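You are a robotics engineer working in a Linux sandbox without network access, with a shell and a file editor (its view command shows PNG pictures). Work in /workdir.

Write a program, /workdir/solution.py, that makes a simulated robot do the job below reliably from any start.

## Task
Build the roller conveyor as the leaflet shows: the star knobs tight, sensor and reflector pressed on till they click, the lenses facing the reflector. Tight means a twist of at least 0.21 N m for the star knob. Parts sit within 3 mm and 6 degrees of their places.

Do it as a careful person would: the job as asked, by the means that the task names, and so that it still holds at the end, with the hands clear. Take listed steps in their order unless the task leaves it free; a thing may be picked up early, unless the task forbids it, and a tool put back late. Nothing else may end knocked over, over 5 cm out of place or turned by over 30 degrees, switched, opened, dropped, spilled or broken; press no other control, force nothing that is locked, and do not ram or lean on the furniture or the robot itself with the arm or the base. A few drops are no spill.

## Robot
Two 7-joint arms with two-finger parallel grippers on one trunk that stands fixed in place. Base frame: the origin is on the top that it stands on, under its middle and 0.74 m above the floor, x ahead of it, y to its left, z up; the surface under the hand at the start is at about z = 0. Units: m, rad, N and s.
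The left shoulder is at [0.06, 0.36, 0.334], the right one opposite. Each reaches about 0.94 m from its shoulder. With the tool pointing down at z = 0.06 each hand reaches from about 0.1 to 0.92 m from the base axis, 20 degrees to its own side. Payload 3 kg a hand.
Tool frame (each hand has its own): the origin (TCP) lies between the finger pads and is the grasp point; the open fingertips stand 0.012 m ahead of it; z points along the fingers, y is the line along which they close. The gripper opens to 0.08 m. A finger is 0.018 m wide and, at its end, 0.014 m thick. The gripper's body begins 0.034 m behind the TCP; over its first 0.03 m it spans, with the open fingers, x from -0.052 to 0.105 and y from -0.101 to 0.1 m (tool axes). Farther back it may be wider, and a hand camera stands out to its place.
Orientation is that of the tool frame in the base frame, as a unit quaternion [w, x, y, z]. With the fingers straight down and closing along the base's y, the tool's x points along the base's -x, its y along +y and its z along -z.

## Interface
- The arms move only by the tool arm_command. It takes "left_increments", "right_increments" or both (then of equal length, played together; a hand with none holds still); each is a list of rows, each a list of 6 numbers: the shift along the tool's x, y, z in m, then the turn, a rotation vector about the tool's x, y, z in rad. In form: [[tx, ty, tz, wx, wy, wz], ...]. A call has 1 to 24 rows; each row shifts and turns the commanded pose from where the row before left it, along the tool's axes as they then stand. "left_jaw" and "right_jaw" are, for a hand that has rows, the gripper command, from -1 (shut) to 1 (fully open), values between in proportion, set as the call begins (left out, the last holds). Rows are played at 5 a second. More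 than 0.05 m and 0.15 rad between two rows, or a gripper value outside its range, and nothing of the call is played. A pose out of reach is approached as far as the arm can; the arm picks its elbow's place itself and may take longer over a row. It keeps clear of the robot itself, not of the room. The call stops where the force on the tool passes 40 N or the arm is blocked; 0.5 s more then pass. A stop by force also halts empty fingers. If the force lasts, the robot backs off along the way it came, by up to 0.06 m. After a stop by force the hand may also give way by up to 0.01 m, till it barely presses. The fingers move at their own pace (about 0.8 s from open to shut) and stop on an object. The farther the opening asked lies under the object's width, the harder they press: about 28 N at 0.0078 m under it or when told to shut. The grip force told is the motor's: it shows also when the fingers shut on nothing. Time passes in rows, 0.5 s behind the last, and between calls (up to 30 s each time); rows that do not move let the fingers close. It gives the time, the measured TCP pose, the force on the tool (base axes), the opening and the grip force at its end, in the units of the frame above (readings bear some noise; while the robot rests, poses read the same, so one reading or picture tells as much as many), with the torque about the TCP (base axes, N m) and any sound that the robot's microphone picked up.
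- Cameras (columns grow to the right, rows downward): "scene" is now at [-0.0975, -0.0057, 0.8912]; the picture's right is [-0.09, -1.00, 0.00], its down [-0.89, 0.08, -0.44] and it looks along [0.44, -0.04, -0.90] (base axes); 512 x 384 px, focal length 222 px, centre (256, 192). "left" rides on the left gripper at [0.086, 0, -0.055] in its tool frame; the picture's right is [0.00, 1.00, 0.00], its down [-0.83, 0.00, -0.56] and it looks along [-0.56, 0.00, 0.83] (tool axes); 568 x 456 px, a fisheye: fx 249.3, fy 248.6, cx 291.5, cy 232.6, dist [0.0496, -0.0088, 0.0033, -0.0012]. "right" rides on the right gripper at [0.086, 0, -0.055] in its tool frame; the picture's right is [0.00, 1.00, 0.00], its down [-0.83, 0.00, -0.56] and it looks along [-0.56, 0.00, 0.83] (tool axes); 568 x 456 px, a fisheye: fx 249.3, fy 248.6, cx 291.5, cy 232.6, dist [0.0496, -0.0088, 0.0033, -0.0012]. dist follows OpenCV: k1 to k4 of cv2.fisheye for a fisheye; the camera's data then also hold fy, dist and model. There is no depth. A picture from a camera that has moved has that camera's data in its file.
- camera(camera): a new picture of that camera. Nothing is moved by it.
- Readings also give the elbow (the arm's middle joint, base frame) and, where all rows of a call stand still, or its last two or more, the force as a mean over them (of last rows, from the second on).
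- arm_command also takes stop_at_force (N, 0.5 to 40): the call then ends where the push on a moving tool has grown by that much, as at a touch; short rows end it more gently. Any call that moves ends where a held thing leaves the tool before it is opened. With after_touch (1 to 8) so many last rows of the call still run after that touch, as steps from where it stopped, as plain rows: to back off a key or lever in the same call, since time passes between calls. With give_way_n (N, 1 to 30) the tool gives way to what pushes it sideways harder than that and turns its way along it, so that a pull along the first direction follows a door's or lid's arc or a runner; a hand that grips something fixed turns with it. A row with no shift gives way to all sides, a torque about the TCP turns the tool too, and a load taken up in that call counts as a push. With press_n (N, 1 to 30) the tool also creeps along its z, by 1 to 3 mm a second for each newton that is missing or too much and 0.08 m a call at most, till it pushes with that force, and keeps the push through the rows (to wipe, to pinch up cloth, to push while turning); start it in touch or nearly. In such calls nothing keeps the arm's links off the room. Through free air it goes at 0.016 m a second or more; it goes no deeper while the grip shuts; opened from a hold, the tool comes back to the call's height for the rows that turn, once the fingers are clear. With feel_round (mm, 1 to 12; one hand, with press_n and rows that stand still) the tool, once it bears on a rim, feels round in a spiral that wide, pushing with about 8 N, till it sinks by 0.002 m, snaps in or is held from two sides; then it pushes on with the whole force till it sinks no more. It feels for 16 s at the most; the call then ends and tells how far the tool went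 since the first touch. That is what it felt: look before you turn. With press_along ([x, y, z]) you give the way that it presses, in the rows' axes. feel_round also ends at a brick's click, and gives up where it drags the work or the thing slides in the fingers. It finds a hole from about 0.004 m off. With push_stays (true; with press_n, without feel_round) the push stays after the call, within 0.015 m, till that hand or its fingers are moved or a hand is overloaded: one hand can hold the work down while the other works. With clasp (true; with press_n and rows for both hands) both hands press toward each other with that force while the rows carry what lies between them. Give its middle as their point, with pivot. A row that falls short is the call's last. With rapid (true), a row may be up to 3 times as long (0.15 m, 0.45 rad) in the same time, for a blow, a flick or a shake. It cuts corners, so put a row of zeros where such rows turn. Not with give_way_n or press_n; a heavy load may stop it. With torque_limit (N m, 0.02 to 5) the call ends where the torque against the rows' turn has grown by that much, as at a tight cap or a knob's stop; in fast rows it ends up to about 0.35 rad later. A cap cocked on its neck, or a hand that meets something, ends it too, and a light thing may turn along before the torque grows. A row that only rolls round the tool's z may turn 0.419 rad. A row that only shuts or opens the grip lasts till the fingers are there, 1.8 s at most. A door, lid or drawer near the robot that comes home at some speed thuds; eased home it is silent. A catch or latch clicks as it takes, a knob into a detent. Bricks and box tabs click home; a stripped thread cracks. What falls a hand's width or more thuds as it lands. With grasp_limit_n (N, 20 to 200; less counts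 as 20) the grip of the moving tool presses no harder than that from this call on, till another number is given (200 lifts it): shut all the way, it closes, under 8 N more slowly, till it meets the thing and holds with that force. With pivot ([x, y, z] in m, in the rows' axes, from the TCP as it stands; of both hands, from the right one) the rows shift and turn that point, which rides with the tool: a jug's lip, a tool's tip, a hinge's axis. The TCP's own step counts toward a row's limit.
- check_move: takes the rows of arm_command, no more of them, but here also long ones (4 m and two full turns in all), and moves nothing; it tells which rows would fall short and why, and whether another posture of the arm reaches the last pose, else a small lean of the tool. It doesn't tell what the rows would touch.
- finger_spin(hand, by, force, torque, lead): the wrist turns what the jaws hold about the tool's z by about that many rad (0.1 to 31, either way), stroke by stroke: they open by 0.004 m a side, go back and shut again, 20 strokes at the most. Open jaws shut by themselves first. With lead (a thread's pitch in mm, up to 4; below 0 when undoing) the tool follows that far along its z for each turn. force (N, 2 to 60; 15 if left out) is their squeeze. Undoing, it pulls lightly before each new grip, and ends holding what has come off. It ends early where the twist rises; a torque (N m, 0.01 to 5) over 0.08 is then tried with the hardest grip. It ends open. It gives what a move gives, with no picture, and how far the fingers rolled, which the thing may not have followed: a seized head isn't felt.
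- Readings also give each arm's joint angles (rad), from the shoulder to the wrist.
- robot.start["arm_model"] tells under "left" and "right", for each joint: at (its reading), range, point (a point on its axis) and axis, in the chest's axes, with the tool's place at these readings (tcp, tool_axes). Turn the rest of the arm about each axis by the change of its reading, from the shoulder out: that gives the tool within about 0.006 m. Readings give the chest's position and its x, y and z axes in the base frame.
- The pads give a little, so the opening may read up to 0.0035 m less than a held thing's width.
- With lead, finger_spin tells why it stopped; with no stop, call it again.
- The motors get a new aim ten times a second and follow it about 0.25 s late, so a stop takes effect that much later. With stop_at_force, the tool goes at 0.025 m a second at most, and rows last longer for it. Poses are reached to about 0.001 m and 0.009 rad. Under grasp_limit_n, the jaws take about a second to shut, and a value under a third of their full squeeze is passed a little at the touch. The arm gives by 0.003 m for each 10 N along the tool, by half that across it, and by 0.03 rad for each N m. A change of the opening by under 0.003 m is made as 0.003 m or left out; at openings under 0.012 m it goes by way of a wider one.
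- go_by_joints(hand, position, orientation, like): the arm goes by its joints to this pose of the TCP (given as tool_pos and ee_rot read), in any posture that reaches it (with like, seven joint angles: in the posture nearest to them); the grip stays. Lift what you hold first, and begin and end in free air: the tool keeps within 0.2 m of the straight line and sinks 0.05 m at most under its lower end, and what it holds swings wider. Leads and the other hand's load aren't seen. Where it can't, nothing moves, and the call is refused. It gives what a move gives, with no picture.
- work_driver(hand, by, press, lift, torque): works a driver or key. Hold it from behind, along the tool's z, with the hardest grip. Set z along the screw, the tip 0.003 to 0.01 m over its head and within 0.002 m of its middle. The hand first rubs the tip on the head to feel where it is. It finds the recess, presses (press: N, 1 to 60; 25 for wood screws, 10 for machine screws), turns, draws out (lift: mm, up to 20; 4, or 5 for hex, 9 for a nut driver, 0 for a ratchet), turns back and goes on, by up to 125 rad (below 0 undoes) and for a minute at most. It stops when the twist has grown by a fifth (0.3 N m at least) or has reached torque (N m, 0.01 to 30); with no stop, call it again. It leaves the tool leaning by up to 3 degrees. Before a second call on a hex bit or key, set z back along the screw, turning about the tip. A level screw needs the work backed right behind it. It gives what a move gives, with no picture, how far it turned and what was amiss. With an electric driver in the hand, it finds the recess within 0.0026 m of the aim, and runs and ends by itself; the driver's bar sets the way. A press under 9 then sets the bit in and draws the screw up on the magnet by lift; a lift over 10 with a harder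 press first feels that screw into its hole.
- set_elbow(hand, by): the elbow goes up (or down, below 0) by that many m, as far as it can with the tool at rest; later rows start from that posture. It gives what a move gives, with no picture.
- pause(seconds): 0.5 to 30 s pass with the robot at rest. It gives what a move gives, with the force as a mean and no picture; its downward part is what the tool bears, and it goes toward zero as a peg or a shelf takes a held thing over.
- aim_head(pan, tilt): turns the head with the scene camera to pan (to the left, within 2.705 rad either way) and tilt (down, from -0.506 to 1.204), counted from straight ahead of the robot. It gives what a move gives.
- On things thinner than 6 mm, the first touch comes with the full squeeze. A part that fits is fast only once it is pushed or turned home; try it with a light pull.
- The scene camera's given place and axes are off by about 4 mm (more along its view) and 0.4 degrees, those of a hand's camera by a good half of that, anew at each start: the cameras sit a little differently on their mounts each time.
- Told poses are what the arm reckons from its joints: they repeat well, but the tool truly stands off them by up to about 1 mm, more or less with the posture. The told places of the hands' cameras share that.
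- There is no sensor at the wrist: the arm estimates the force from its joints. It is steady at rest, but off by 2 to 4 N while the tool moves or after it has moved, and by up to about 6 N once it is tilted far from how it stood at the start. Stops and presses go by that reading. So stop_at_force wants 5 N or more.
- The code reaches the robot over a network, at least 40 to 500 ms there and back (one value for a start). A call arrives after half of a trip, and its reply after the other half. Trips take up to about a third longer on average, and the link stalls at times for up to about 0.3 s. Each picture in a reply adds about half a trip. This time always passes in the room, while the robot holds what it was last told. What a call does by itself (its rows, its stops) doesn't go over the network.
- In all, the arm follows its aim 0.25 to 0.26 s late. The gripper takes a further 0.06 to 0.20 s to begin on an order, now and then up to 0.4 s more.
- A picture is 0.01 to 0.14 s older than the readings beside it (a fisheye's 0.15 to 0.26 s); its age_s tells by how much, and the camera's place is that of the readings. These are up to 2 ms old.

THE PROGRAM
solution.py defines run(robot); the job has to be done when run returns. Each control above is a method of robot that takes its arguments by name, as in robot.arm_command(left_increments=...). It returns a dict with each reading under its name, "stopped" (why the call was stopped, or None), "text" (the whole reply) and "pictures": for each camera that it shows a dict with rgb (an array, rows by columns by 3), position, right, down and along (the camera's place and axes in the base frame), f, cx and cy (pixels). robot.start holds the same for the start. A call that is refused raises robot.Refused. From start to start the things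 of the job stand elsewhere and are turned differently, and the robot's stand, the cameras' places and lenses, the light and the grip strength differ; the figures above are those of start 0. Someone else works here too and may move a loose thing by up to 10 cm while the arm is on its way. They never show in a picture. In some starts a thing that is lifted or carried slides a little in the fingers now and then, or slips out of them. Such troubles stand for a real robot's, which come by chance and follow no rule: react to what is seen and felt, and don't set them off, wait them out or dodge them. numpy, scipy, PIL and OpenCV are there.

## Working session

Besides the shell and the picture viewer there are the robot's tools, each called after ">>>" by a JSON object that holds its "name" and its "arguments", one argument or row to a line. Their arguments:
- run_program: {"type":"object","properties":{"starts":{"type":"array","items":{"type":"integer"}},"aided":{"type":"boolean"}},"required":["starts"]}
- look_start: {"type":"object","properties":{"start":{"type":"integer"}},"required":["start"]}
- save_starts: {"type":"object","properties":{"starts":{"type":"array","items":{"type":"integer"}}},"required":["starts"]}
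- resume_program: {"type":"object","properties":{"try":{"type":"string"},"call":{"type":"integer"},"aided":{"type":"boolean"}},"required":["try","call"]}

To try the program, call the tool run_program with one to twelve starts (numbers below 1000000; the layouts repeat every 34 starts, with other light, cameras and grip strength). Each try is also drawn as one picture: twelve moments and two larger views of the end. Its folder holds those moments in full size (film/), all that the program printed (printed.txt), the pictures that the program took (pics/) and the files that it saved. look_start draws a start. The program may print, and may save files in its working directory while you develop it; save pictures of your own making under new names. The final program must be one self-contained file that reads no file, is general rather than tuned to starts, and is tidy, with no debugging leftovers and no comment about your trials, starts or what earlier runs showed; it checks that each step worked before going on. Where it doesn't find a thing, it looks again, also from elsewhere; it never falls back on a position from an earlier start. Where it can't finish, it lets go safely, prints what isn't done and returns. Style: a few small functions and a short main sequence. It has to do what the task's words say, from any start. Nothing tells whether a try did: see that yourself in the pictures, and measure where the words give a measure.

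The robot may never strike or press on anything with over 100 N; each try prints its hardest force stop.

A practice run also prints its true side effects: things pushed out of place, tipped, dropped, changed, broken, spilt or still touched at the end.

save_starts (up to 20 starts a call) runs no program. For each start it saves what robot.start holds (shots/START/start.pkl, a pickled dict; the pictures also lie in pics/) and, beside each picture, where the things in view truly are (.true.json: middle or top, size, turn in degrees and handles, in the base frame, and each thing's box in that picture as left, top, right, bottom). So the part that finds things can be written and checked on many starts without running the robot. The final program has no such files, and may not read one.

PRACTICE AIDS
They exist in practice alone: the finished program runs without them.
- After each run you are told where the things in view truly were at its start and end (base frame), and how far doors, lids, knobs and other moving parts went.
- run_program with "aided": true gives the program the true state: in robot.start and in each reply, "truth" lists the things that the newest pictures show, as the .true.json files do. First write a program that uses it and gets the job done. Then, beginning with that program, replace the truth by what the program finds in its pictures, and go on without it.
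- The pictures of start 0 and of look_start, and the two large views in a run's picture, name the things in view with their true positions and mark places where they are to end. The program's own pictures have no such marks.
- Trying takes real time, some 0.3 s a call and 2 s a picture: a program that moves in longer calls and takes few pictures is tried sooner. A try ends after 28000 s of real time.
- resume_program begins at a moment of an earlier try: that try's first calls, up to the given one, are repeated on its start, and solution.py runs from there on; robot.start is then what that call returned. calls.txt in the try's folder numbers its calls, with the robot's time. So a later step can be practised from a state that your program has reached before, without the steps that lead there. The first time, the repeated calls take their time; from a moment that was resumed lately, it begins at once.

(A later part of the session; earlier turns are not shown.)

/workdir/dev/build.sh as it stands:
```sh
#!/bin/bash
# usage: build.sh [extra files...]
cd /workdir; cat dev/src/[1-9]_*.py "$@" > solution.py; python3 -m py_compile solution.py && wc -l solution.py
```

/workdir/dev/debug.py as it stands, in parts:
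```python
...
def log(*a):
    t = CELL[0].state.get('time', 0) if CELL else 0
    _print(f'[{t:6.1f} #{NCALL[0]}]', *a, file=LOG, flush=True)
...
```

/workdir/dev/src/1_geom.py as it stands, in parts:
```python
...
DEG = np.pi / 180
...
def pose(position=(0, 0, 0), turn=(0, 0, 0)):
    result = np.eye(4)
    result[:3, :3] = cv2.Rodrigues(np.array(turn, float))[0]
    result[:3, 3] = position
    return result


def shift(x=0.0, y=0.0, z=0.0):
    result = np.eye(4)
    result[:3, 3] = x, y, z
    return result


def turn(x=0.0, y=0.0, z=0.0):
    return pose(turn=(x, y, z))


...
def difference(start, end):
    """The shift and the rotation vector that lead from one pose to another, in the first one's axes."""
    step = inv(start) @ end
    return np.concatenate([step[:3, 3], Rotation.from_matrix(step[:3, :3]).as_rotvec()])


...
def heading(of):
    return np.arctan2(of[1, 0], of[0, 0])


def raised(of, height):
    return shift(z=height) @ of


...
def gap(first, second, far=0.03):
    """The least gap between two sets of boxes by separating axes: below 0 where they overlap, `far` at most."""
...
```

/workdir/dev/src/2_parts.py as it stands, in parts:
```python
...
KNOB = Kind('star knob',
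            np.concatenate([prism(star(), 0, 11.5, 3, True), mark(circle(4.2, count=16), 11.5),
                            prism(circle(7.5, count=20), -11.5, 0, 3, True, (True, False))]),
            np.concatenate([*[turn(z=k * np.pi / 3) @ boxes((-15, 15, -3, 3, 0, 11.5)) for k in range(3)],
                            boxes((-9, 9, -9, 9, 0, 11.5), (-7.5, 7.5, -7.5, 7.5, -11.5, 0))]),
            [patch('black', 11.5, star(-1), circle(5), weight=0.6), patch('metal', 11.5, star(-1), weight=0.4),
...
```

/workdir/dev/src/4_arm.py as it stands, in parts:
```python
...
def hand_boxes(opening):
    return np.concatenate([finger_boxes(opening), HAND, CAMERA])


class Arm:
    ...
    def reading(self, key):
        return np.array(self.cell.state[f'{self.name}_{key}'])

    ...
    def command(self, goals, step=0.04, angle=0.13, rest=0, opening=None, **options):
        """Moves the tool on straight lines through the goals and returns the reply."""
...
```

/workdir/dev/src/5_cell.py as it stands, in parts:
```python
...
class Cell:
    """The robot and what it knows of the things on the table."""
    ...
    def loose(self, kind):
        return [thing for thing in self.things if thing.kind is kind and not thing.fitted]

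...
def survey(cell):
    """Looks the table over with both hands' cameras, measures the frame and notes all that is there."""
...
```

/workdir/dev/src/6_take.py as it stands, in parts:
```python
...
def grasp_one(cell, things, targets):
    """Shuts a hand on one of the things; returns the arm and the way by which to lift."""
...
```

>>> {"name": "run_program", "arguments": {
  "starts": [0],
  "aided": true
}}

```text
start 0: the program ran to its end; ended at 142 s after 72 calls; force stops 0; side effects: none; picture: runs/027_start0/film.png
truly, at the start (base frame, m): drive roller middle [0.452, 0.284, 0.02], turned -62.0 degrees; steel roller middle [0.412, 0.262, 0.02], turned -62.0 degrees; steel roller middle [0.493, 0.306, 0.02], turned -62.0 degrees; steel roller middle [0.533, 0.328, 0.02], turned -62.0 degrees; steel roller middle [0.435, -0.38, 0.02], turned -90.0 degrees; steel roller middle [0.481, -0.38, 0.02], turned -90.0 degrees; steel roller middle [0.527, -0.38, 0.02], turned -90.0 degrees; side guide middle [0.165, 0.005, 0.008], turned -86.0 degrees; side guide middle [0.237, -0.037, 0.008], turned -83.0 degrees; end stop middle [0.207, -0.309, 0.023], turned 12.0 degrees; star knob middle [0.314, 0.236, 0.012], turned -71.0 degrees; star knob middle [0.33, -0.26, 0.011], turned -60.0 degrees; star knob middle [0.315, 0.162, 0.012], turned -60.0 degrees; star knob middle [0.282, -0.39, 0.012], turned -113.0 degrees; light sensor middle [0.332, -0.354, 0.018], turned -112.0 degrees; reflector middle [0.176, 0.26, 0.018], turned -100.0 degrees
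truly, at the end (base frame, m): drive roller middle [0.452, 0.284, 0.02], turned -62.0 degrees; steel roller middle [0.412, 0.262, 0.02], turned -62.0 degrees; steel roller middle [0.493, 0.306, 0.02], turned -62.0 degrees; steel roller middle [0.533, 0.328, 0.02], turned -62.0 degrees; steel roller middle [0.435, -0.38, 0.02], turned -90.0 degrees; steel roller middle [0.481, -0.38, 0.02], turned -90.0 degrees; steel roller middle [0.527, -0.38, 0.02], turned -90.0 degrees; side guide middle [0.165, 0.005, 0.008], turned -86.0 degrees; side guide middle [0.237, -0.037, 0.008], turned -83.0 degrees; end stop middle [0.207, -0.309, 0.023], turned 12.0 degrees; star knob middle [0.314, 0.236, 0.012], turned -71.0 degrees; star knob middle [0.329, -0.263, 0.013], turned -86.0 degrees; star knob middle [0.315, 0.162, 0.012], turned -60.0 degrees; star knob middle [0.282, -0.39, 0.012], turned -113.0 degrees; light sensor middle [0.332, -0.354, 0.018], turned -112.0 degrees; reflector middle [0.176, 0.26, 0.018], turned -100.0 degrees
grip [-0.  0. 14.][177.27  -0.    31.26] [ 330.2 -261.7   25.1][-117.33 -115.49  -20.22] 27.8
start [ 330.2 -261.7   25.1] F [ 2.9  0.  -0.8] T -0.23 w 0.0309 ([0.33, -0.26, 0.012], -60.0, 3)
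pull 2 [ 330.1 -261.8   25.1] F [ 3.   4.7 -0.5] T -0.22 w 0.0309 ([0.33, -0.26, 0.012], -60.0, 4)
pull 4 [ 330.2 -262.1   25.1] F [-0.2  9.9  0.6] T -0.19 w 0.0309 ([0.33, -0.261, 0.012], -60.0, 3)
pull 6 [ 330.3 -262.3   25.2] F [-0.3 12.4  1. ] T -0.18 w 0.0309 ([0.33, -0.261, 0.012], -60.0, 3)
wiggle 1 [ 329.5 -266.8   25.2] F [-0.4  3.6  0. ] T -0.55 w 0.0309 ([0.33, -0.261, 0.012], -62.0, 5)
wiggle 2 [ 329.3 -270.    25. ] F [-1.7 -2.2  0.2] T -0.3 w 0.0307 ([0.329, -0.261, 0.012], -65.0, 6)
wiggle 3 [ 328.9 -273.1   25.3] F [-4.2 -7.  -0.7] T -0.33 w 0.0288 ([0.328, -0.261, 0.012], -75.0, 7)
wiggle 4 [ 328.1 -273.9   25.9] F [-4.7 -3.4  0. ] T -0.22 w 0.0277 ([0.328, -0.262, 0.012], -83.0, 10)
wiggle 5 [ 328.6 -275.7   25.9] F [-4.8 -3.3 -0.4] T -0.33 w 0.0273 ([0.328, -0.262, 0.013], -85.0, 12)
wiggle 6 [ 329.2 -277.    26.2] F [-3.6 -0.8  0.7] T -0.33 w 0.0273 ([0.329, -0.263, 0.013], -86.0, 12)
open [ 329.3 -277.1   26.2] F [-1.5 -1.2  0. ] T -0.39 w 0.0403 ([0.329, -0.263, 0.013], -86.0, 12)
```

```bash
cd /workdir && rm -rf /tmp/ctr* && cat > /tmp/m.py <<'E'


import os
def kt(arm):
    tr = arm.cell.state.get('truth')
    if isinstance(tr, dict): tr = tr.get('things', tr)
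    c = [t for t in tr or [] if t['name'] == 'star knob' and norm(np.array(t['centre'][:2]) - arm.pose[:2, 3]) < .03]
    return (np.array(c[0]['centre'])*1000, c[0]['yaw'], c[0]['tilt']) if c else ()
def rep(tag, arm):
    log('EXP', tag, np.round(arm.pose[:3, 3] * 1000, 1), 'F', arm.reading('force'), 'T', arm.reading('ft_torque')[2], 'w', arm.width, *kt(arm))
_g = grasps
def grasps(kind):
    return [g for g in _g(kind) if kind is not KNOB or abs(difference(g[1], g[2])[3:]).max() < .18 and abs(g[1][2, 1]) < .01]
def run(robot):
    for mode in range(9):
        try: os.mkdir(f'/tmp/ctr{mode}'); break
        except OSError: pass
    cell = Cell(robot); survey(cell)
    knob = min(cell.loose(KNOB), key=lambda t: norm(t.pose[:2, 3] - (.33, -.26)))
    arm, lift = grasp_one(cell, [knob], [])
    log('EXP mode', mode, 'yaw', heading(arm.pose @ turn(y=np.pi)) / DEG, 'tilt', np.arccos(-arm.pose[2, 2]) / DEG, arm.reading('finger_force')); rep('start', arm)
    zero = arm.aim
    about = lambda a, d: shift(y=-d) @ shift(*knob.pose[:2, 3]) @ turn(z=a) @ shift(*-knob.pose[:2, 3]) @ zero
    side = max((1, -1), key=lambda s: gap(about(.3 * s, 0) @ hand_boxes(.028), cell.frame.solids))
    if mode % 3 == 0:
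        for k in range(1, 8):
            arm.command([about(.35 * side, .002 * k - .001), about(0, .002 * k)], rest=2); rep(f'wiggle {k}', arm)
    if mode % 3 == 1:
        for k in range(1, 8):
            arm.command([about(.12 * k * side, .002 * k)], rest=2); rep(f'turn {k}', arm)
    if mode % 3 == 2:
        way = zero[:3, 1] * -np.sign(zero[1, 1])
        for k in range(1, 8):
            r = arm.command([shift(*way * .003 * k) @ zero], step=.001, rest=2); rep(f'pull {3*k} {bool(r["stopped"])}', arm)
    arm.command([shift(y=-.008) @ arm.aim], step=.002, rest=2); rep('on', arm)
    arm.command([raised(arm.aim, .01)], step=.002, rest=2); rep('up', arm)
E
dev/build.sh /tmp/m.py dev/debug.py
```

```text
1708 solution.py
```

>>> {"name": "run_program", "arguments": {
  "starts": [0,34,68],
  "aided": true
}}

```text
start 0: the program ran to its end; ended at 107 s after 63 calls; force stops 0; side effects: none; picture: runs/028_start0/film.png
truly, at the start (base frame, m): drive roller middle [0.452, 0.284, 0.02], turned -62.0 degrees; steel roller middle [0.412, 0.262, 0.02], turned -62.0 degrees; steel roller middle [0.493, 0.306, 0.02], turned -62.0 degrees; steel roller middle [0.533, 0.328, 0.02], turned -62.0 degrees; steel roller middle [0.435, -0.38, 0.02], turned -90.0 degrees; steel roller middle [0.481, -0.38, 0.02], turned -90.0 degrees; steel roller middle [0.527, -0.38, 0.02], turned -90.0 degrees; side guide middle [0.165, 0.005, 0.008], turned -86.0 degrees; side guide middle [0.237, -0.037, 0.008], turned -83.0 degrees; end stop middle [0.207, -0.309, 0.023], turned 12.0 degrees; star knob middle [0.314, 0.236, 0.012], turned -71.0 degrees; star knob middle [0.33, -0.26, 0.011], turned -60.0 degrees; star knob middle [0.315, 0.162, 0.012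], turned -60.0 degrees; star knob middle [0.282, -0.39, 0.012], turned -113.0 degrees; light sensor middle [0.332, -0.354, 0.018], turned -112.0 degrees; reflector middle [0.176, 0.26, 0.018], turned -100.0 degrees
truly, at the end (base frame, m): drive roller middle [0.452, 0.284, 0.02], turned -62.0 degrees; steel roller middle [0.412, 0.262, 0.02], turned -62.0 degrees; steel roller middle [0.493, 0.306, 0.02], turned -62.0 degrees; steel roller middle [0.435, -0.38, 0.02], turned -90.0 degrees; steel roller middle [0.481, -0.38, 0.02], turned -90.0 degrees; steel roller middle [0.527, -0.38, 0.02], turned -90.0 degrees; side guide middle [0.165, 0.005, 0.008], turned -86.0 degrees; side guide middle [0.237, -0.037, 0.008], turned -83.0 degrees; end stop middle [0.207, -0.309, 0.023], turned 12.0 degrees; star knob middle [0.314, 0.236, 0.012], turned -71.0 degrees; star knob middle [0.324, -0.264, 0.013], turned -81.0 degrees; star knob middle [0.315, 0.162, 0.012], turned -60.0 degrees; star knob middle [0.282, -0.39, 0.012], turned -113.0 degrees; light sensor middle [0.332, -0.354, 0.018], turned -112.0 degrees; reflector middle [0.176, 0.26, 0.018], turned -100.0 degrees; roller holder middle [0.481, -0.38, 0.011], turned -90.0 degrees

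start 34: the program ran to its end; ended at 139 s after 71 calls; force stops 0; side effects: rt knob1 is still touched; picture: runs/028_start34/film.png
truly, at the start (base frame, m): drive roller middle [0.452, 0.284, 0.02], turned -62.0 degrees; steel roller middle [0.412, 0.262, 0.02], turned -62.0 degrees; steel roller middle [0.493, 0.306, 0.02], turned -62.0 degrees; steel roller middle [0.533, 0.328, 0.02], turned -62.0 degrees; steel roller middle [0.435, -0.38, 0.02], turned -90.0 degrees; steel roller middle [0.481, -0.38, 0.02], turned -90.0 degrees; steel roller middle [0.527, -0.38, 0.02], turned -90.0 degrees; side guide middle [0.165, 0.005, 0.008], turned -86.0 degrees; side guide middle [0.237, -0.037, 0.008], turned -83.0 degrees; end stop middle [0.207, -0.309, 0.023], turned 12.0 degrees; star knob middle [0.314, 0.236, 0.012], turned -71.0 degrees; star knob middle [0.33, -0.26, 0.011], turned -60.0 degrees; star knob middle [0.315, 0.162, 0.012], turned -60.0 degrees; star knob middle [0.282, -0.39, 0.012], turned -113.0 degrees; light sensor middle [0.332, -0.354, 0.018], turned -112.0 degrees; reflector middle [0.176, 0.26, 0.018], turned -100.0 degrees
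truly, at the end (base frame, m): drive roller middle [0.452, 0.284, 0.02], turned -62.0 degrees; steel roller middle [0.412, 0.262, 0.02], turned -62.0 degrees; steel roller middle [0.493, 0.306, 0.02], turned -62.0 degrees; steel roller middle [0.533, 0.328, 0.02], turned -62.0 degrees; steel roller middle [0.435, -0.38, 0.02], turned -90.0 degrees; steel roller middle [0.481, -0.38, 0.02], turned -90.0 degrees; steel roller middle [0.527, -0.38, 0.02], turned -90.0 degrees; side guide middle [0.165, 0.005, 0.008], turned -86.0 degrees; side guide middle [0.237, -0.037, 0.008], turned -83.0 degrees; end stop middle [0.207, -0.309, 0.023], turned 12.0 degrees; star knob middle [0.314, 0.236, 0.012], turned -71.0 degrees; star knob middle [0.333, -0.273, 0.022], turned -49.0 degrees; star knob middle [0.315, 0.162, 0.012], turned -60.0 degrees; star knob middle [0.282, -0.39, 0.012], turned -113.0 degrees; light sensor middle [0.332, -0.354, 0.018], turned -112.0 degrees; reflector middle [0.176, 0.26, 0.018], turned -100.0 degrees

start 68: the program ran to its end; ended at 116 s after 69 calls; force stops 4, the hardest at 42 N; side effects: rt knob1 is still touched; picture: runs/028_start68/film.png
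truly, at the start (base frame, m): drive roller middle [0.452, 0.284, 0.02], turned -62.0 degrees; steel roller middle [0.412, 0.262, 0.02], turned -62.0 degrees; steel roller middle [0.493, 0.306, 0.02], turned -62.0 degrees; steel roller middle [0.533, 0.328, 0.02], turned -62.0 degrees; steel roller middle [0.435, -0.38, 0.02], turned -90.0 degrees; steel roller middle [0.481, -0.38, 0.02], turned -90.0 degrees; steel roller middle [0.527, -0.38, 0.02], turned -90.0 degrees; side guide middle [0.165, 0.005, 0.008], turned -86.0 degrees; side guide middle [0.237, -0.037, 0.008], turned -83.0 degrees; end stop middle [0.207, -0.309, 0.023], turned 12.0 degrees; star knob middle [0.314, 0.236, 0.012], turned -71.0 degrees; star knob middle [0.33, -0.26, 0.011], turned -60.0 degrees; star knob middle [0.315, 0.162, 0.012], turned -60.0 degrees; star knob middle [0.282, -0.39, 0.012], turned -113.0 degrees; light sensor middle [0.332, -0.354, 0.018], turned -112.0 degrees; reflector middle [0.176, 0.26, 0.018], turned -100.0 degrees
truly, at the end (base frame, m): drive roller middle [0.452, 0.284, 0.02], turned -62.0 degrees; steel roller middle [0.412, 0.262, 0.02], turned -62.0 degrees; steel roller middle [0.493, 0.306, 0.02], turned -62.0 degrees; steel roller middle [0.533, 0.328, 0.02], turned -62.0 degrees; steel roller middle [0.435, -0.38, 0.02], turned -90.0 degrees; steel roller middle [0.481, -0.38, 0.02], turned -90.0 degrees; steel roller middle [0.527, -0.38, 0.02], turned -90.0 degrees; side guide middle [0.165, 0.005, 0.008], turned -86.0 degrees; side guide middle [0.237, -0.037, 0.008], turned -83.0 degrees; end stop middle [0.207, -0.309, 0.023], turned 12.0 degrees; star knob middle [0.314, 0.236, 0.012], turned -71.0 degrees; star knob middle [0.332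, -0.261, 0.012], turned -48.0 degrees; star knob middle [0.315, 0.162, 0.012], turned -60.0 degrees; star knob middle [0.282, -0.39, 0.012], turned -113.0 degrees; light sensor middle [0.332, -0.354, 0.018], turned -112.0 degrees; reflector middle [0.176, 0.26, 0.018], turned -100.0 degrees
```

```bash
cd /workdir && for s in 0 34 68; do grep "EXP" runs/028_start$s/log.txt | sed 's/.*EXP //' | cut -c1-130; done
```

```text
mode 1 yaw -108.96455009735668 tilt 0.11458252645918332 28.1
start [ 330.9 -261.2   31.3] F [ 2.1  1.1 -1.3] T 0.09 w 0.029 [ 330. -260.   12.] -60.0 4
turn 1 [ 331.6 -261.8   31.2] F [2. 5. 2.] T 0.06 w 0.029 [ 331. -261.   12.] -54.0 4
turn 2 [ 332.4 -263.    31.3] F [2.7 8.7 1.9] T 0.11 w 0.0294 [ 331. -261.   12.] -51.0 4
turn 3 [ 332.7 -264.5   31.3] F [ 2.9 11.3  1.6] T 0.07 w 0.0298 [ 331. -261.   12.] -48.0 4
turn 4 [ 333.4 -265.9   31.1] F [ 2.5 11.4  1.9] T 0.03 w 0.0304 [ 331. -261.   12.] -46.0 4
turn 5 [ 334.5 -267.6   31.3] F [ 6.7 11.6  3.5] T 0.05 w 0.0307 [ 331. -262.   12.] -44.0 4
turn 6 [ 336.4 -269.6   31.2] F [8.2 8.8 1.3] T -0.08 w 0.0292 [ 331. -262.   12.] -47.0 4
turn 7 [ 337.8 -271.4   31.2] F [12.7 11.5  3.2] T -0.24 w 0.0275 [ 330. -262.   12.] -50.0 4
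on [ 337.7 -275.    30.9] F [ 8.  25.9  6.3] T -0.21 w 0.0269 [ 329. -263.   12.] -56.0 3
up [ 330.2 -283.4   41. ] F [-1.5  0.6 -1.4] T 0.01 w 0.0 [ 324. -264.   13.] -81.0 20
mode 0 yaw 70.69583430471096 tilt 19.516959538667358 29.6
start [ 330.  -261.    26.7] F [3.3 0.1 1.5] T 0.21 w 0.0293 [ 330. -260.   12.] -60.0 4
wiggle 1 [ 330.  -263.4   27.1] F [ 4.5 -2.3  0.3] T 0.1 w 0.0274 [ 331. -260.   12.] -50.0 5
wiggle 2 [ 329.9 -263.9   27.3] F [3.6 0.9 2.9] T 0.17 w 0.0274 [ 331. -261.   12.] -48.0 5
wiggle 3 [ 329.1 -266.    27.1] F [1.  1.5 0.1] T 0.14 w 0.0274 [ 331. -261.   12.] -47.0 5
wiggle 4 [ 328.7 -267.7   27.1] F [-2.1  2.8  1.3] T 0.37 w 0.0274 [ 331. -262.   12.] -48.0 6
wiggle 5 [ 328.2 -269.5   27. ] F [-2.1  4.9  2.7] T 0.25 w 0.0274 [ 331. -263.   12.] -48.0 7
wiggle 6 [ 327.9 -271.5   27.2] F [-2.8  3.   1.7] T 0.48 w 0.0274 [ 331. -264.   12.] -49.0 7
wiggle 7 [ 327.7 -273.4   27.1] F [-2.5  3.4  5.3] T 0.26 w 0.0274 [ 331. -266.   12.] -49.0 6
on [ 328.9 -281.6   26.5] F [ 1.2 -0.9  0.7] T 0.41 w 0.0274 [ 332. -273.   12.] -49.0 3
up [ 329.8 -281.4   36.7] F [ 1.6 -1.1 -0.9] T 0.2 w 0.0274 [ 333. -273.   22.] -49.0 3
mode 2 yaw 70.42119691799148 tilt 19.838043822593868 27.4
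start [ 329.9 -260.8   26.5] F [-0.6 -0.4  2.5] T 0.1 w 0.0293 [ 330. -260.   12.] -60.0 4
pull 3 False [ 330.4 -261.3   26.9] F [-9.5  3.1  4.5] T 0.1 w 0.0288 [ 331. -261.   12.] -58.0 4
pull 6 False [ 330.8 -262.3   26.6] F [-16.2   5.    5.9] T 0.25 w 0.0286 [ 331. -261.   12.] -55.0 4
pull 9 False [ 331.  -262.4   26.4] F [-26.4   9.4   6.7] T 0.35 w 0.0284 [ 332. -261.   12.] -54.0 5
pull 12 True [ 330.9 -262.4   26.3] F [-2.6  1.   1.8] T 0.2 w 0.0284 [ 332. -261.   12.] -53.0 5
pull 15 True [ 330.9 -262.4   26.3] F [-3.   0.5  1. ] T 0.25 w 0.0282 [ 332. -260.   12.] -52.0 5
pull 18 True [ 330.9 -262.4   26.2] F [-2.7  0.7  1. ] T 0.16 w 0.0282 [ 332. -260.   12.] -52.0 5
pull 21 True [ 331.  -262.4   26.2] F [-2.   1.5  1.2] T 0.2 w 0.0279 [ 332. -260.   12.] -51.0 5
on [ 330.8 -263.    26.3] F [-4.7 20.7  2.7] T 0.17 w 0.0277 [ 332. -261.   12.] -50.0 4
up [ 330.5 -266.1   30.9] F [ -3.5  11.  -19.1] T 0.18 w 0.0273 [ 332. -261.   12.] -48.0 5
```

```bash
cd /workdir && wc -l dev/src/*.py && cat dev/src/1_geom.py dev/src/2_parts.py && cat dev/build.sh
```

```text
  158 dev/src/1_geom.py
  190 dev/src/2_parts.py
  177 dev/src/3_vision.py
  307 dev/src/4_arm.py
  174 dev/src/5_cell.py
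  308 dev/src/6_take.py
  163 dev/src/7_fit.py
   83 dev/src/8_main.py
 1560 total
"""Builds the roller conveyor of the leaflet: rollers, guides, star knobs, sensor, reflector, end stop.

Parts are found by colour and measured by fitting their edge models to the pictures. Grasps and arm
postures are planned against a box model of the table top. Each part is checked in the hand before it
is put in, and in its place afterwards. Poses are 4 x 4 matrices; lengths are in m unless marked mm.
"""
from contextlib import suppress
from dataclasses import dataclass
from functools import cached_property, lru_cache, partial
from heapq import heappop, heappush
from itertools import islice, product

import cv2
import numpy as np
from numpy.linalg import inv, norm
from scipy.spatial.transform import Rotation

MM = 0.001
DEG = np.pi / 180
NOTHING = np.zeros((0, 4, 4))


class Trouble(Exception):
    """A step that did not work as planned."""


class NoWay(Trouble):
    """A move that was not begun, for want of a clear way."""


def ranked(options):
    """Yields options by their sums of costs, least first, as (sum, option).

    Each option comes with an iterator of its costs, none below 0, which is run only as far as needed.
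    """
    queue = [(0.0, index, option, costs) for index, (option, costs) in enumerate(options)]
    while queue:
        total, index, option, costs = heappop(queue)
        cost = next(costs, None)
        if cost is None:
            yield total, option
        elif cost < np.inf:
            heappush(queue, (total + cost, index, option, costs))


def least(ranking):
    return next((total for total, _ in ranking), np.inf)


# ---------------------------------------------------------------- poses and boxes

def pose(position=(0, 0, 0), turn=(0, 0, 0)):
    result = np.eye(4)
    result[:3, :3] = cv2.Rodrigues(np.array(turn, float))[0]
    result[:3, 3] = position
    return result


def shift(x=0.0, y=0.0, z=0.0):
    result = np.eye(4)
    result[:3, 3] = x, y, z
    return result


def turn(x=0.0, y=0.0, z=0.0):
    return pose(turn=(x, y, z))


def apply(transform, points):
    return np.asarray(points) @ transform[:3, :3].T + transform[:3, 3]


def difference(start, end):
    """The shift and the rotation vector that lead from one pose to another, in the first one's axes."""
    step = inv(start) @ end
    return np.concatenate([step[:3, 3], Rotation.from_matrix(step[:3, :3]).as_rotvec()])


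def apart(first, second):
    return norm(first[:3, 3] - second[:3, 3])


def heading(of):
    return np.arctan2(of[1, 0], of[0, 0])


def raised(of, height):
    return shift(z=height) @ of


def at_height(of, z):
    return shift(z=z - of[2, 3]) @ of


def upright(of, z):
    return shift(*of[:2, 3], z) @ turn(z=heading(of))


def pointing_down(x, y, z, yaw=0.0):
    return shift(x, y, z) @ turn(z=yaw) @ turn(y=np.pi)


def line(waypoints, step, angle):
    """Poses along straight legs through the waypoints, at most a step and an angle apart."""
    result = [waypoints[0]]
    for start, end in zip(waypoints, waypoints[1:]):
        way = difference(start, end)
        count = int(max(norm(way[:3]) / step, norm(way[3:]) / angle)) + 1
        result += [start @ pose(way[:3] * k / count, way[3:] * k / count) for k in range(1, count + 1)]
    return np.array(result)


def boxes(*spans):
    """Boxes given as (x0, x1, y0, y1, z0, z1) in mm, each as the matrix that maps the cube +-1 onto it."""
    limits = np.array(spans, float).reshape(-1, 3, 2) * MM
    return np.array([shift(*lim.mean(1)) @ np.diag([*abs(lim[:, 1] - lim[:, 0]) / 2, 1]) for lim in limits])


def unpack(solids):
    half = norm(solids[:, :3, :3], axis=1)
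    return solids[:, :3, 3], solids[:, :3, :3] / half[:, None], half


def point_gaps(points, solids):
    """The distance of each point from the nearest box."""
    centre, axes, half = unpack(solids)
    local = points.reshape(-1, 3) @ axes - centre[:, None] @ axes
    outside = np.maximum(abs(local) - half[:, None], 0)
    return np.sqrt(np.einsum('mni,mni->mn', outside, outside).min(0)).reshape(points.shape[:-1])


def gap(first, second, far=0.03):
    """The least gap between two sets of boxes by separating axes: below 0 where they overlap, `far` at most."""
    first = first.reshape(-1, 4, 4)
    (centre_a, axes_a, half_a), (centre_b, axes_b, half_b) = unpack(first), unpack(second)
    extent_a, extent_b = abs(first[:, :3, :3]).sum(2), abs(second[:, :3, :3]).sum(2)
    near = abs(centre_a[:, None] - centre_b) - extent_a[:, None] - extent_b < far
    i, j = np.nonzero(near.all(2))
    if not len(i):
        return far
    rows_a, rows_b = axes_a[i].transpose(0, 2, 1), axes_b[j].transpose(0, 2, 1)
    axes = np.concatenate([rows_a, rows_b, np.cross(rows_a[:, :, None], rows_b[:, None]).reshape(-1, 9, 3)], 1)
    axes /= np.maximum(norm(axes, axis=2, keepdims=True), 1e-9)
    spread = abs(axes @ first[i, :3, :3]).sum(2) + abs(axes @ second[j, :3, :3]).sum(2)
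    gaps = abs(axes @ (centre_a[i] - centre_b[j])[..., None])[..., 0] - spread
    return min(far, np.where(spread > 1e-6, gaps, -np.inf).max(1).min())


def hidden(eye, points, solids):
    """Tells for each point whether a box lies between it and the eye."""
    inward = inv(solids)
    start = inward[:, :3, :3] @ eye + inward[:, :3, 3]
    way = (points - eye) @ inward[:, :3, :3].transpose(0, 2, 1) + 1e-12
    low, high = (-1 - start[:, None]) / way, (1 - start[:, None]) / way
    enter, leave = np.minimum(low, high).max(2), np.maximum(low, high).min(2)
    return ((enter < leave) & (enter < 1) & (leave > 0)).any(0)


# ---------------------------------------------------------------- shapes of the parts (mm)

def prism(outline, low, high, step=3.0, smooth=False, rims=(True, True)):
    """Points on the edges of an upright prism, as rows: point, direction, both face normals, smoothness."""
    corners = np.c_[outline, np.zeros(len(outline))]
    sides = np.roll(corners, -1, 0) - corners
    up = np.array([0.0, 0.0, 1.0])
    normals = np.cross(sides, up) / norm(sides, axis=1)[:, None]
    rows = []

    def edge(start, way, first, second, soft):
        count = max(1, round(norm(way) / step))
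        rows.extend([(start + way * (k + 0.5) / count) * MM, way / norm(way), first, second, [soft] * 3]
                    for k in range(count))

    for k, corner in enumerate(corners):
        if high > low:
            edge(corner + low * up, (high - low) * up, normals[k - 1], normals[k], smooth)
        for z, face, wanted in ((low, -up, rims[0]), (high, up, rims[1])):
            if wanted:
                edge(corner + z * up, sides[k], normals[k] if high > low else up, face, False)
    return np.array(rows)


def rectangle(x0, x1, y0, y1):
    return [(x0, y0), (x1, y0), (x1, y1), (x0, y1)]


def circle(radius, x=0.0, y=0.0, count=32):
    angles = np.arange(count) * 2 * np.pi / count
    return np.c_[x + radius * np.cos(angles), y + radius * np.sin(angles)]


def star(grown=0.0):
    angles = np.arange(48) * np.pi / 24
    radius = grown + np.tile([15.6, 14.9, 13.0, 11.1, 10.3, 11.1, 13.0, 14.9], 6)
    return np.c_[radius * np.cos(angles), radius * np.sin(angles)]


def mark(outline, z, step=3.0):
    """The edges of a flat figure that faces up."""
    return prism(outline, z, z, step, rims=(False, True))


def rounded_block(x, y, z, radius, step):
    """The edges of a block with the half sides x, y and z, whose edges are rounded."""
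    angles = (90 * np.arange(4)[:, None] + (10, 45, 80)).ravel() * DEG
    arcs, parts = np.c_[np.cos(angles), np.sin(angles)], []
    for k in range(3):
        inner = np.roll([x, y, z], -k) - radius
        edges = prism(np.sign(arcs) * inner[:2] + radius * arcs, -inner[2], inner[2], step, True, (False, False))
        edges.reshape(4, 3, -1, 5, 3)[:, 1, :, 4] = 0
        parts.append(np.roll(edges, k, axis=2))
    return np.concatenate(parts)


def moved(transform, edges):
    result = edges.copy()
    result[:, :4] = edges[:, :4] @ transform[:3, :3].T
    result[:, 0] += transform[:3, 3]
    return result


def patch(colour, z, *outlines, weight=1.0, step=2.0):
    """A level area that shows a colour, or with a weight below 0 does not; an outline within another is a hole."""
    corners = np.concatenate(outlines, dtype=float)
    grid = np.mgrid[corners[:, 0].min() + 1:corners[:, 0].max():step,
                    corners[:, 1].min() + 1:corners[:, 1].max():step].reshape(2, -1).T
    within = [sum(cv2.pointPolygonTest(np.float32(outline), tuple(point), False) > 0 for outline in outlines) % 2 == 1
              for point in grid]
    return colour, weight, np.c_[grid[within], np.full(sum(within), z)] * MM


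def oblong(colour, z, x, y, ground='table'):
    """The looks of a rectangle of one colour with the half sides x and y."""
    rim = rectangle(-x - 9, x + 9, -y - 9, y + 9), rectangle(-x - 3, x + 3, -y - 3, y + 3)
    return [patch(colour, z, rectangle(1 - x, x - 1, 1 - y, y - 1)), patch(colour, z, *rim, weight=-0.5),
            patch(ground, z, *rim, weight=0.2)]


@dataclass(eq=False)
class Kind:
    """What is known about a sort of thing. Its origin is its middle; fingers close on it along its y."""
    name: str
    edges: np.ndarray
    solids: np.ndarray
    looks: list
    height: float  # of its origin over the table, where it is first looked for
    symmetry: int = 2  # how many times its outline repeats in a turn round z
    guesses: tuple = (0,)  # turns in degrees by which a first look may be mistaken
    fill: float = 1.0  # how much of its boxes' cross-section is solid
    width: float = 0.0  # between the fingers
    play: float = 0.006  # between it and each open finger
    offsets: tuple = (0,)  # where the fingers may take it, in mm from its middle toward the camera, best first
    heights: tuple = (0,)  # and in mm above its middle

    @property
    def half(self):
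        return (abs(self.solids[:, :3, 3]) + abs(self.solids[:, :3, :3]).sum(2)).max(0)


RAIL_TOP = 0.06
RAIL_MIDDLE = 76
NOTCHES = [170 - 48 * k for k in range(7)]
STUDS = (146, -94)
PEG, SLOT = -146, -178
ALONG_X = turn(y=np.pi / 2)


def frame_kind():
    """The frame, with its origin at the height of the rails' tops; y runs along them toward the drive."""
    cuts = [(y, 4.15) for y in NOTCHES] + [(SLOT, 7.35)]
    outline = [(64.8, -196.3), (86.3, -196.3), (86.3, 196.3), (64.8, 196.3)]
    outline += [p for y, w in cuts for p in ((64.8, y + w), (74.8, y + w), (74.8, y - w), (64.8, y - w))]
    rail = np.concatenate([
        mark(outline, 0, 5), prism(rectangle(64.8, 86.3, -196.3, 196.3), -38, 0, 12, rims=(True, False)),
        prism(rectangle(72, 80, PEG - 4, PEG + 4), 0, 11.2, 3, rims=(False, True)),
        *[prism(circle(3, RAIL_MIDDLE, y, 16), 16, 28, 3, True, (False, True)) for y in STUDS]])
    solids = np.concatenate([
        boxes((-102, -87, 146, 196, -34, -4), (-87, 87, 131, 161, -60, -38), (-87, 87, -161, -131, -60, -38)),
        *[boxes((s * 65, s * 87, -196.5, 196.5, -38, 0), (s * 72, s * 80, PEG - 4, PEG + 4, 0, 11),
                *[(s * 73, s * 79, y - 3, y + 3, 0, 28) for y in STUDS],
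                *[(s * 87, s * 112, y - 15, y + 15, -60, -56) for y in (-146, 146)],
                *[(s * 95, s * 105, y - 5, y + 5, -56, -51) for y in (-146, 146)]) for s in (-1, 1)]])
    looks = [patch('metal', 0, *[rectangle(s * 67, s * 85, -195, 195) for s in (-1, 1)], step=4),
             patch('metal', -38, *[rectangle(-60, 60, y - 13, y + 13) for y in (-146, 146)], weight=0.5, step=4),
             patch('metal', 0, rectangle(-100, 100, -210, 210), rectangle(-90, 90, -200, 200), weight=-0.5, step=4),
             patch('metal', -38, rectangle(-40, 40, -125, 125), weight=-0.3, step=6)]
    return Kind('frame', np.concatenate([rail, moved(np.diag([-1.0, 1, 1, 1]), rail)]), solids, looks, RAIL_TOP)


def leaflet_kind():
    """The leaning board of the leaflet, with its origin in the middle of its lower front edge."""
    lean, slope = turn(y=-60 * DEG), np.tan(30 * DEG)
    looks = [patch('table', -6, rectangle(-12, -3, -210, 210), weight=0.3, step=6)]
    for z in (5, 60, 120, 180):
        x = z * slope
        looks += [patch('paper', z, rectangle(x, x + 6, -208, 208), weight=0.15, step=6),
                  patch('paper', z, *[rectangle(x, x + 6, s * 192, s * 208) for s in (-1, 1)], weight=0.15, step=4),
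                  patch('paper', z, *[rectangle(x, x + 6, s * 214, s * 230) for s in (-1, 1)], weight=-0.2, step=4)]
    solids = np.concatenate([lean @ boxes((0, 302, -211, 211, -10, 0)), boxes((70, 195, -211, 211, 0, 100))])
    return Kind('leaflet', moved(lean, mark(rectangle(0, 300, -210, 210), 0, 8)), solids, looks, 0.006, 1)


def rack_kind(slots):
    y = 23 * slots - 5
    walls = [rectangle(66, 81, -y, y), rectangle(-81, -66, -y, y)]
    edges = np.concatenate([prism(wall, -5, 11, 5) for wall in walls] + [prism(rectangle(-81, 81, -y, y), -11, -5, 5)])
    looks = [patch('wood', 11, *walls, step=3), *oblong('wood', 11, 81, y)[1:],
             patch('table', 0, rectangle(-81, 81, -y, y), weight=-0.5, step=6)]
    solids = boxes((66, 81, -y, y, -11, 11), (-81, -66, -y, y, -11, 11), (-81, 81, -y, y, -11, -5))
    return Kind('rack', edges, solids, looks, 0.011)


def roller_kind(name, colour):
    end = np.concatenate([mark(circle(11.1, count=48), 62.7), mark(circle(3.15, count=16), 74),
                          prism(circle(3.95, count=16), 62.7, 73.2, 1.5, True, (True, False))])
    edges = np.concatenate([prism(circle(12.5), -61, 61, 4, True, (False, False)), end, moved(turn(x=np.pi), end)])
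    solids = boxes(*[(-x, x, -y, y, -z, z) for x, y, z in ((61, 12.5, 7), (61, 7, 12.5), (61, 10.3, 10.3), (74, 3.3, 3.3))])
    return Kind(name, moved(ALONG_X, edges), solids,
                oblong(colour, 6, 62, 10, 'ground'), 0.02, fill=0.85, width=0.025, play=0.003,
                offsets=(0, 15, -15, 30, -30), heights=(4, 7))


def block_kind(name, colour, x, y, z, radius, *marks, **details):
    step = max(x / 30, 2)
    body = rounded_block(x, y, z, radius, step) if radius else prism(rectangle(-x, x, -y, y), -z, z, step)
    return Kind(name, np.concatenate([body, *marks]), boxes((-x, x, -y, y, -z, z)), oblong(colour, z, x, y), z * MM,
                fill=0.9, width=2 * y * MM, **details)


FRAME, LEAFLET, RACKS = frame_kind(), leaflet_kind(), [rack_kind(4), rack_kind(3)]
DRIVE_ROLLER, STEEL_ROLLER = roller_kind('drive roller', 'black'), roller_kind('steel roller', 'steel')
GUIDE = block_kind('side guide', 'yellow', 152, 10, 8, 0, *[mark(circle(3.4, x, 0, 16), 8) for x in (-120, 120)],
                   play=0.0035, offsets=(15, 0, 30, -20, 50, 70, -45), heights=(10.5, 12.5, 14.5))
END_STOP = block_kind('end stop', 'red', 74, 7, 23, 1.6,
                      offsets=(0, 15, -15, 35, -35, 50, -50, 62, -62), heights=(14, 21))
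SENSOR, REFLECTOR = (block_kind(name, colour, 9, 10, 18, radius, guesses=range(0, 180, 30), heights=(13, 18))
                     for name, colour, radius in (('light sensor', 'blue', 1.5), ('reflector', 'white', 1.1)))
KNOB = Kind('star knob',
            np.concatenate([prism(star(), 0, 11.5, 3, True), mark(circle(4.2, count=16), 11.5),
                            prism(circle(7.5, count=20), -11.5, 0, 3, True, (True, False))]),
            np.concatenate([*[turn(z=k * np.pi / 3) @ boxes((-15, 15, -3, 3, 0, 11.5)) for k in range(3)],
                            boxes((-9, 9, -9, 9, 0, 11.5), (-7.5, 7.5, -7.5, 7.5, -11.5, 0))]),
            [patch('black', 11.5, star(-1), circle(5), weight=0.6), patch('metal', 11.5, star(-1), weight=0.4),
             patch('black', 11.5, circle(3.5), weight=-0.2), patch('black', 11.5, circle(24), star(3), weight=-0.5),
             patch('wood', 11.5, circle(24), star(3), weight=-0.5), patch('table', 11.5, circle(24), star(3), weight=0.3)],
            0.0115, 6, (0, 20, 40), 0.8, 0.028, 0.004, heights=(10, 14, 17, 19.5))


#!/bin/bash
# usage: build.sh [extra files...]
cd /workdir; cat dev/src/[1-9]_*.py "$@" > solution.py; python3 -m py_compile solution.py && wc -l solution.py
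```

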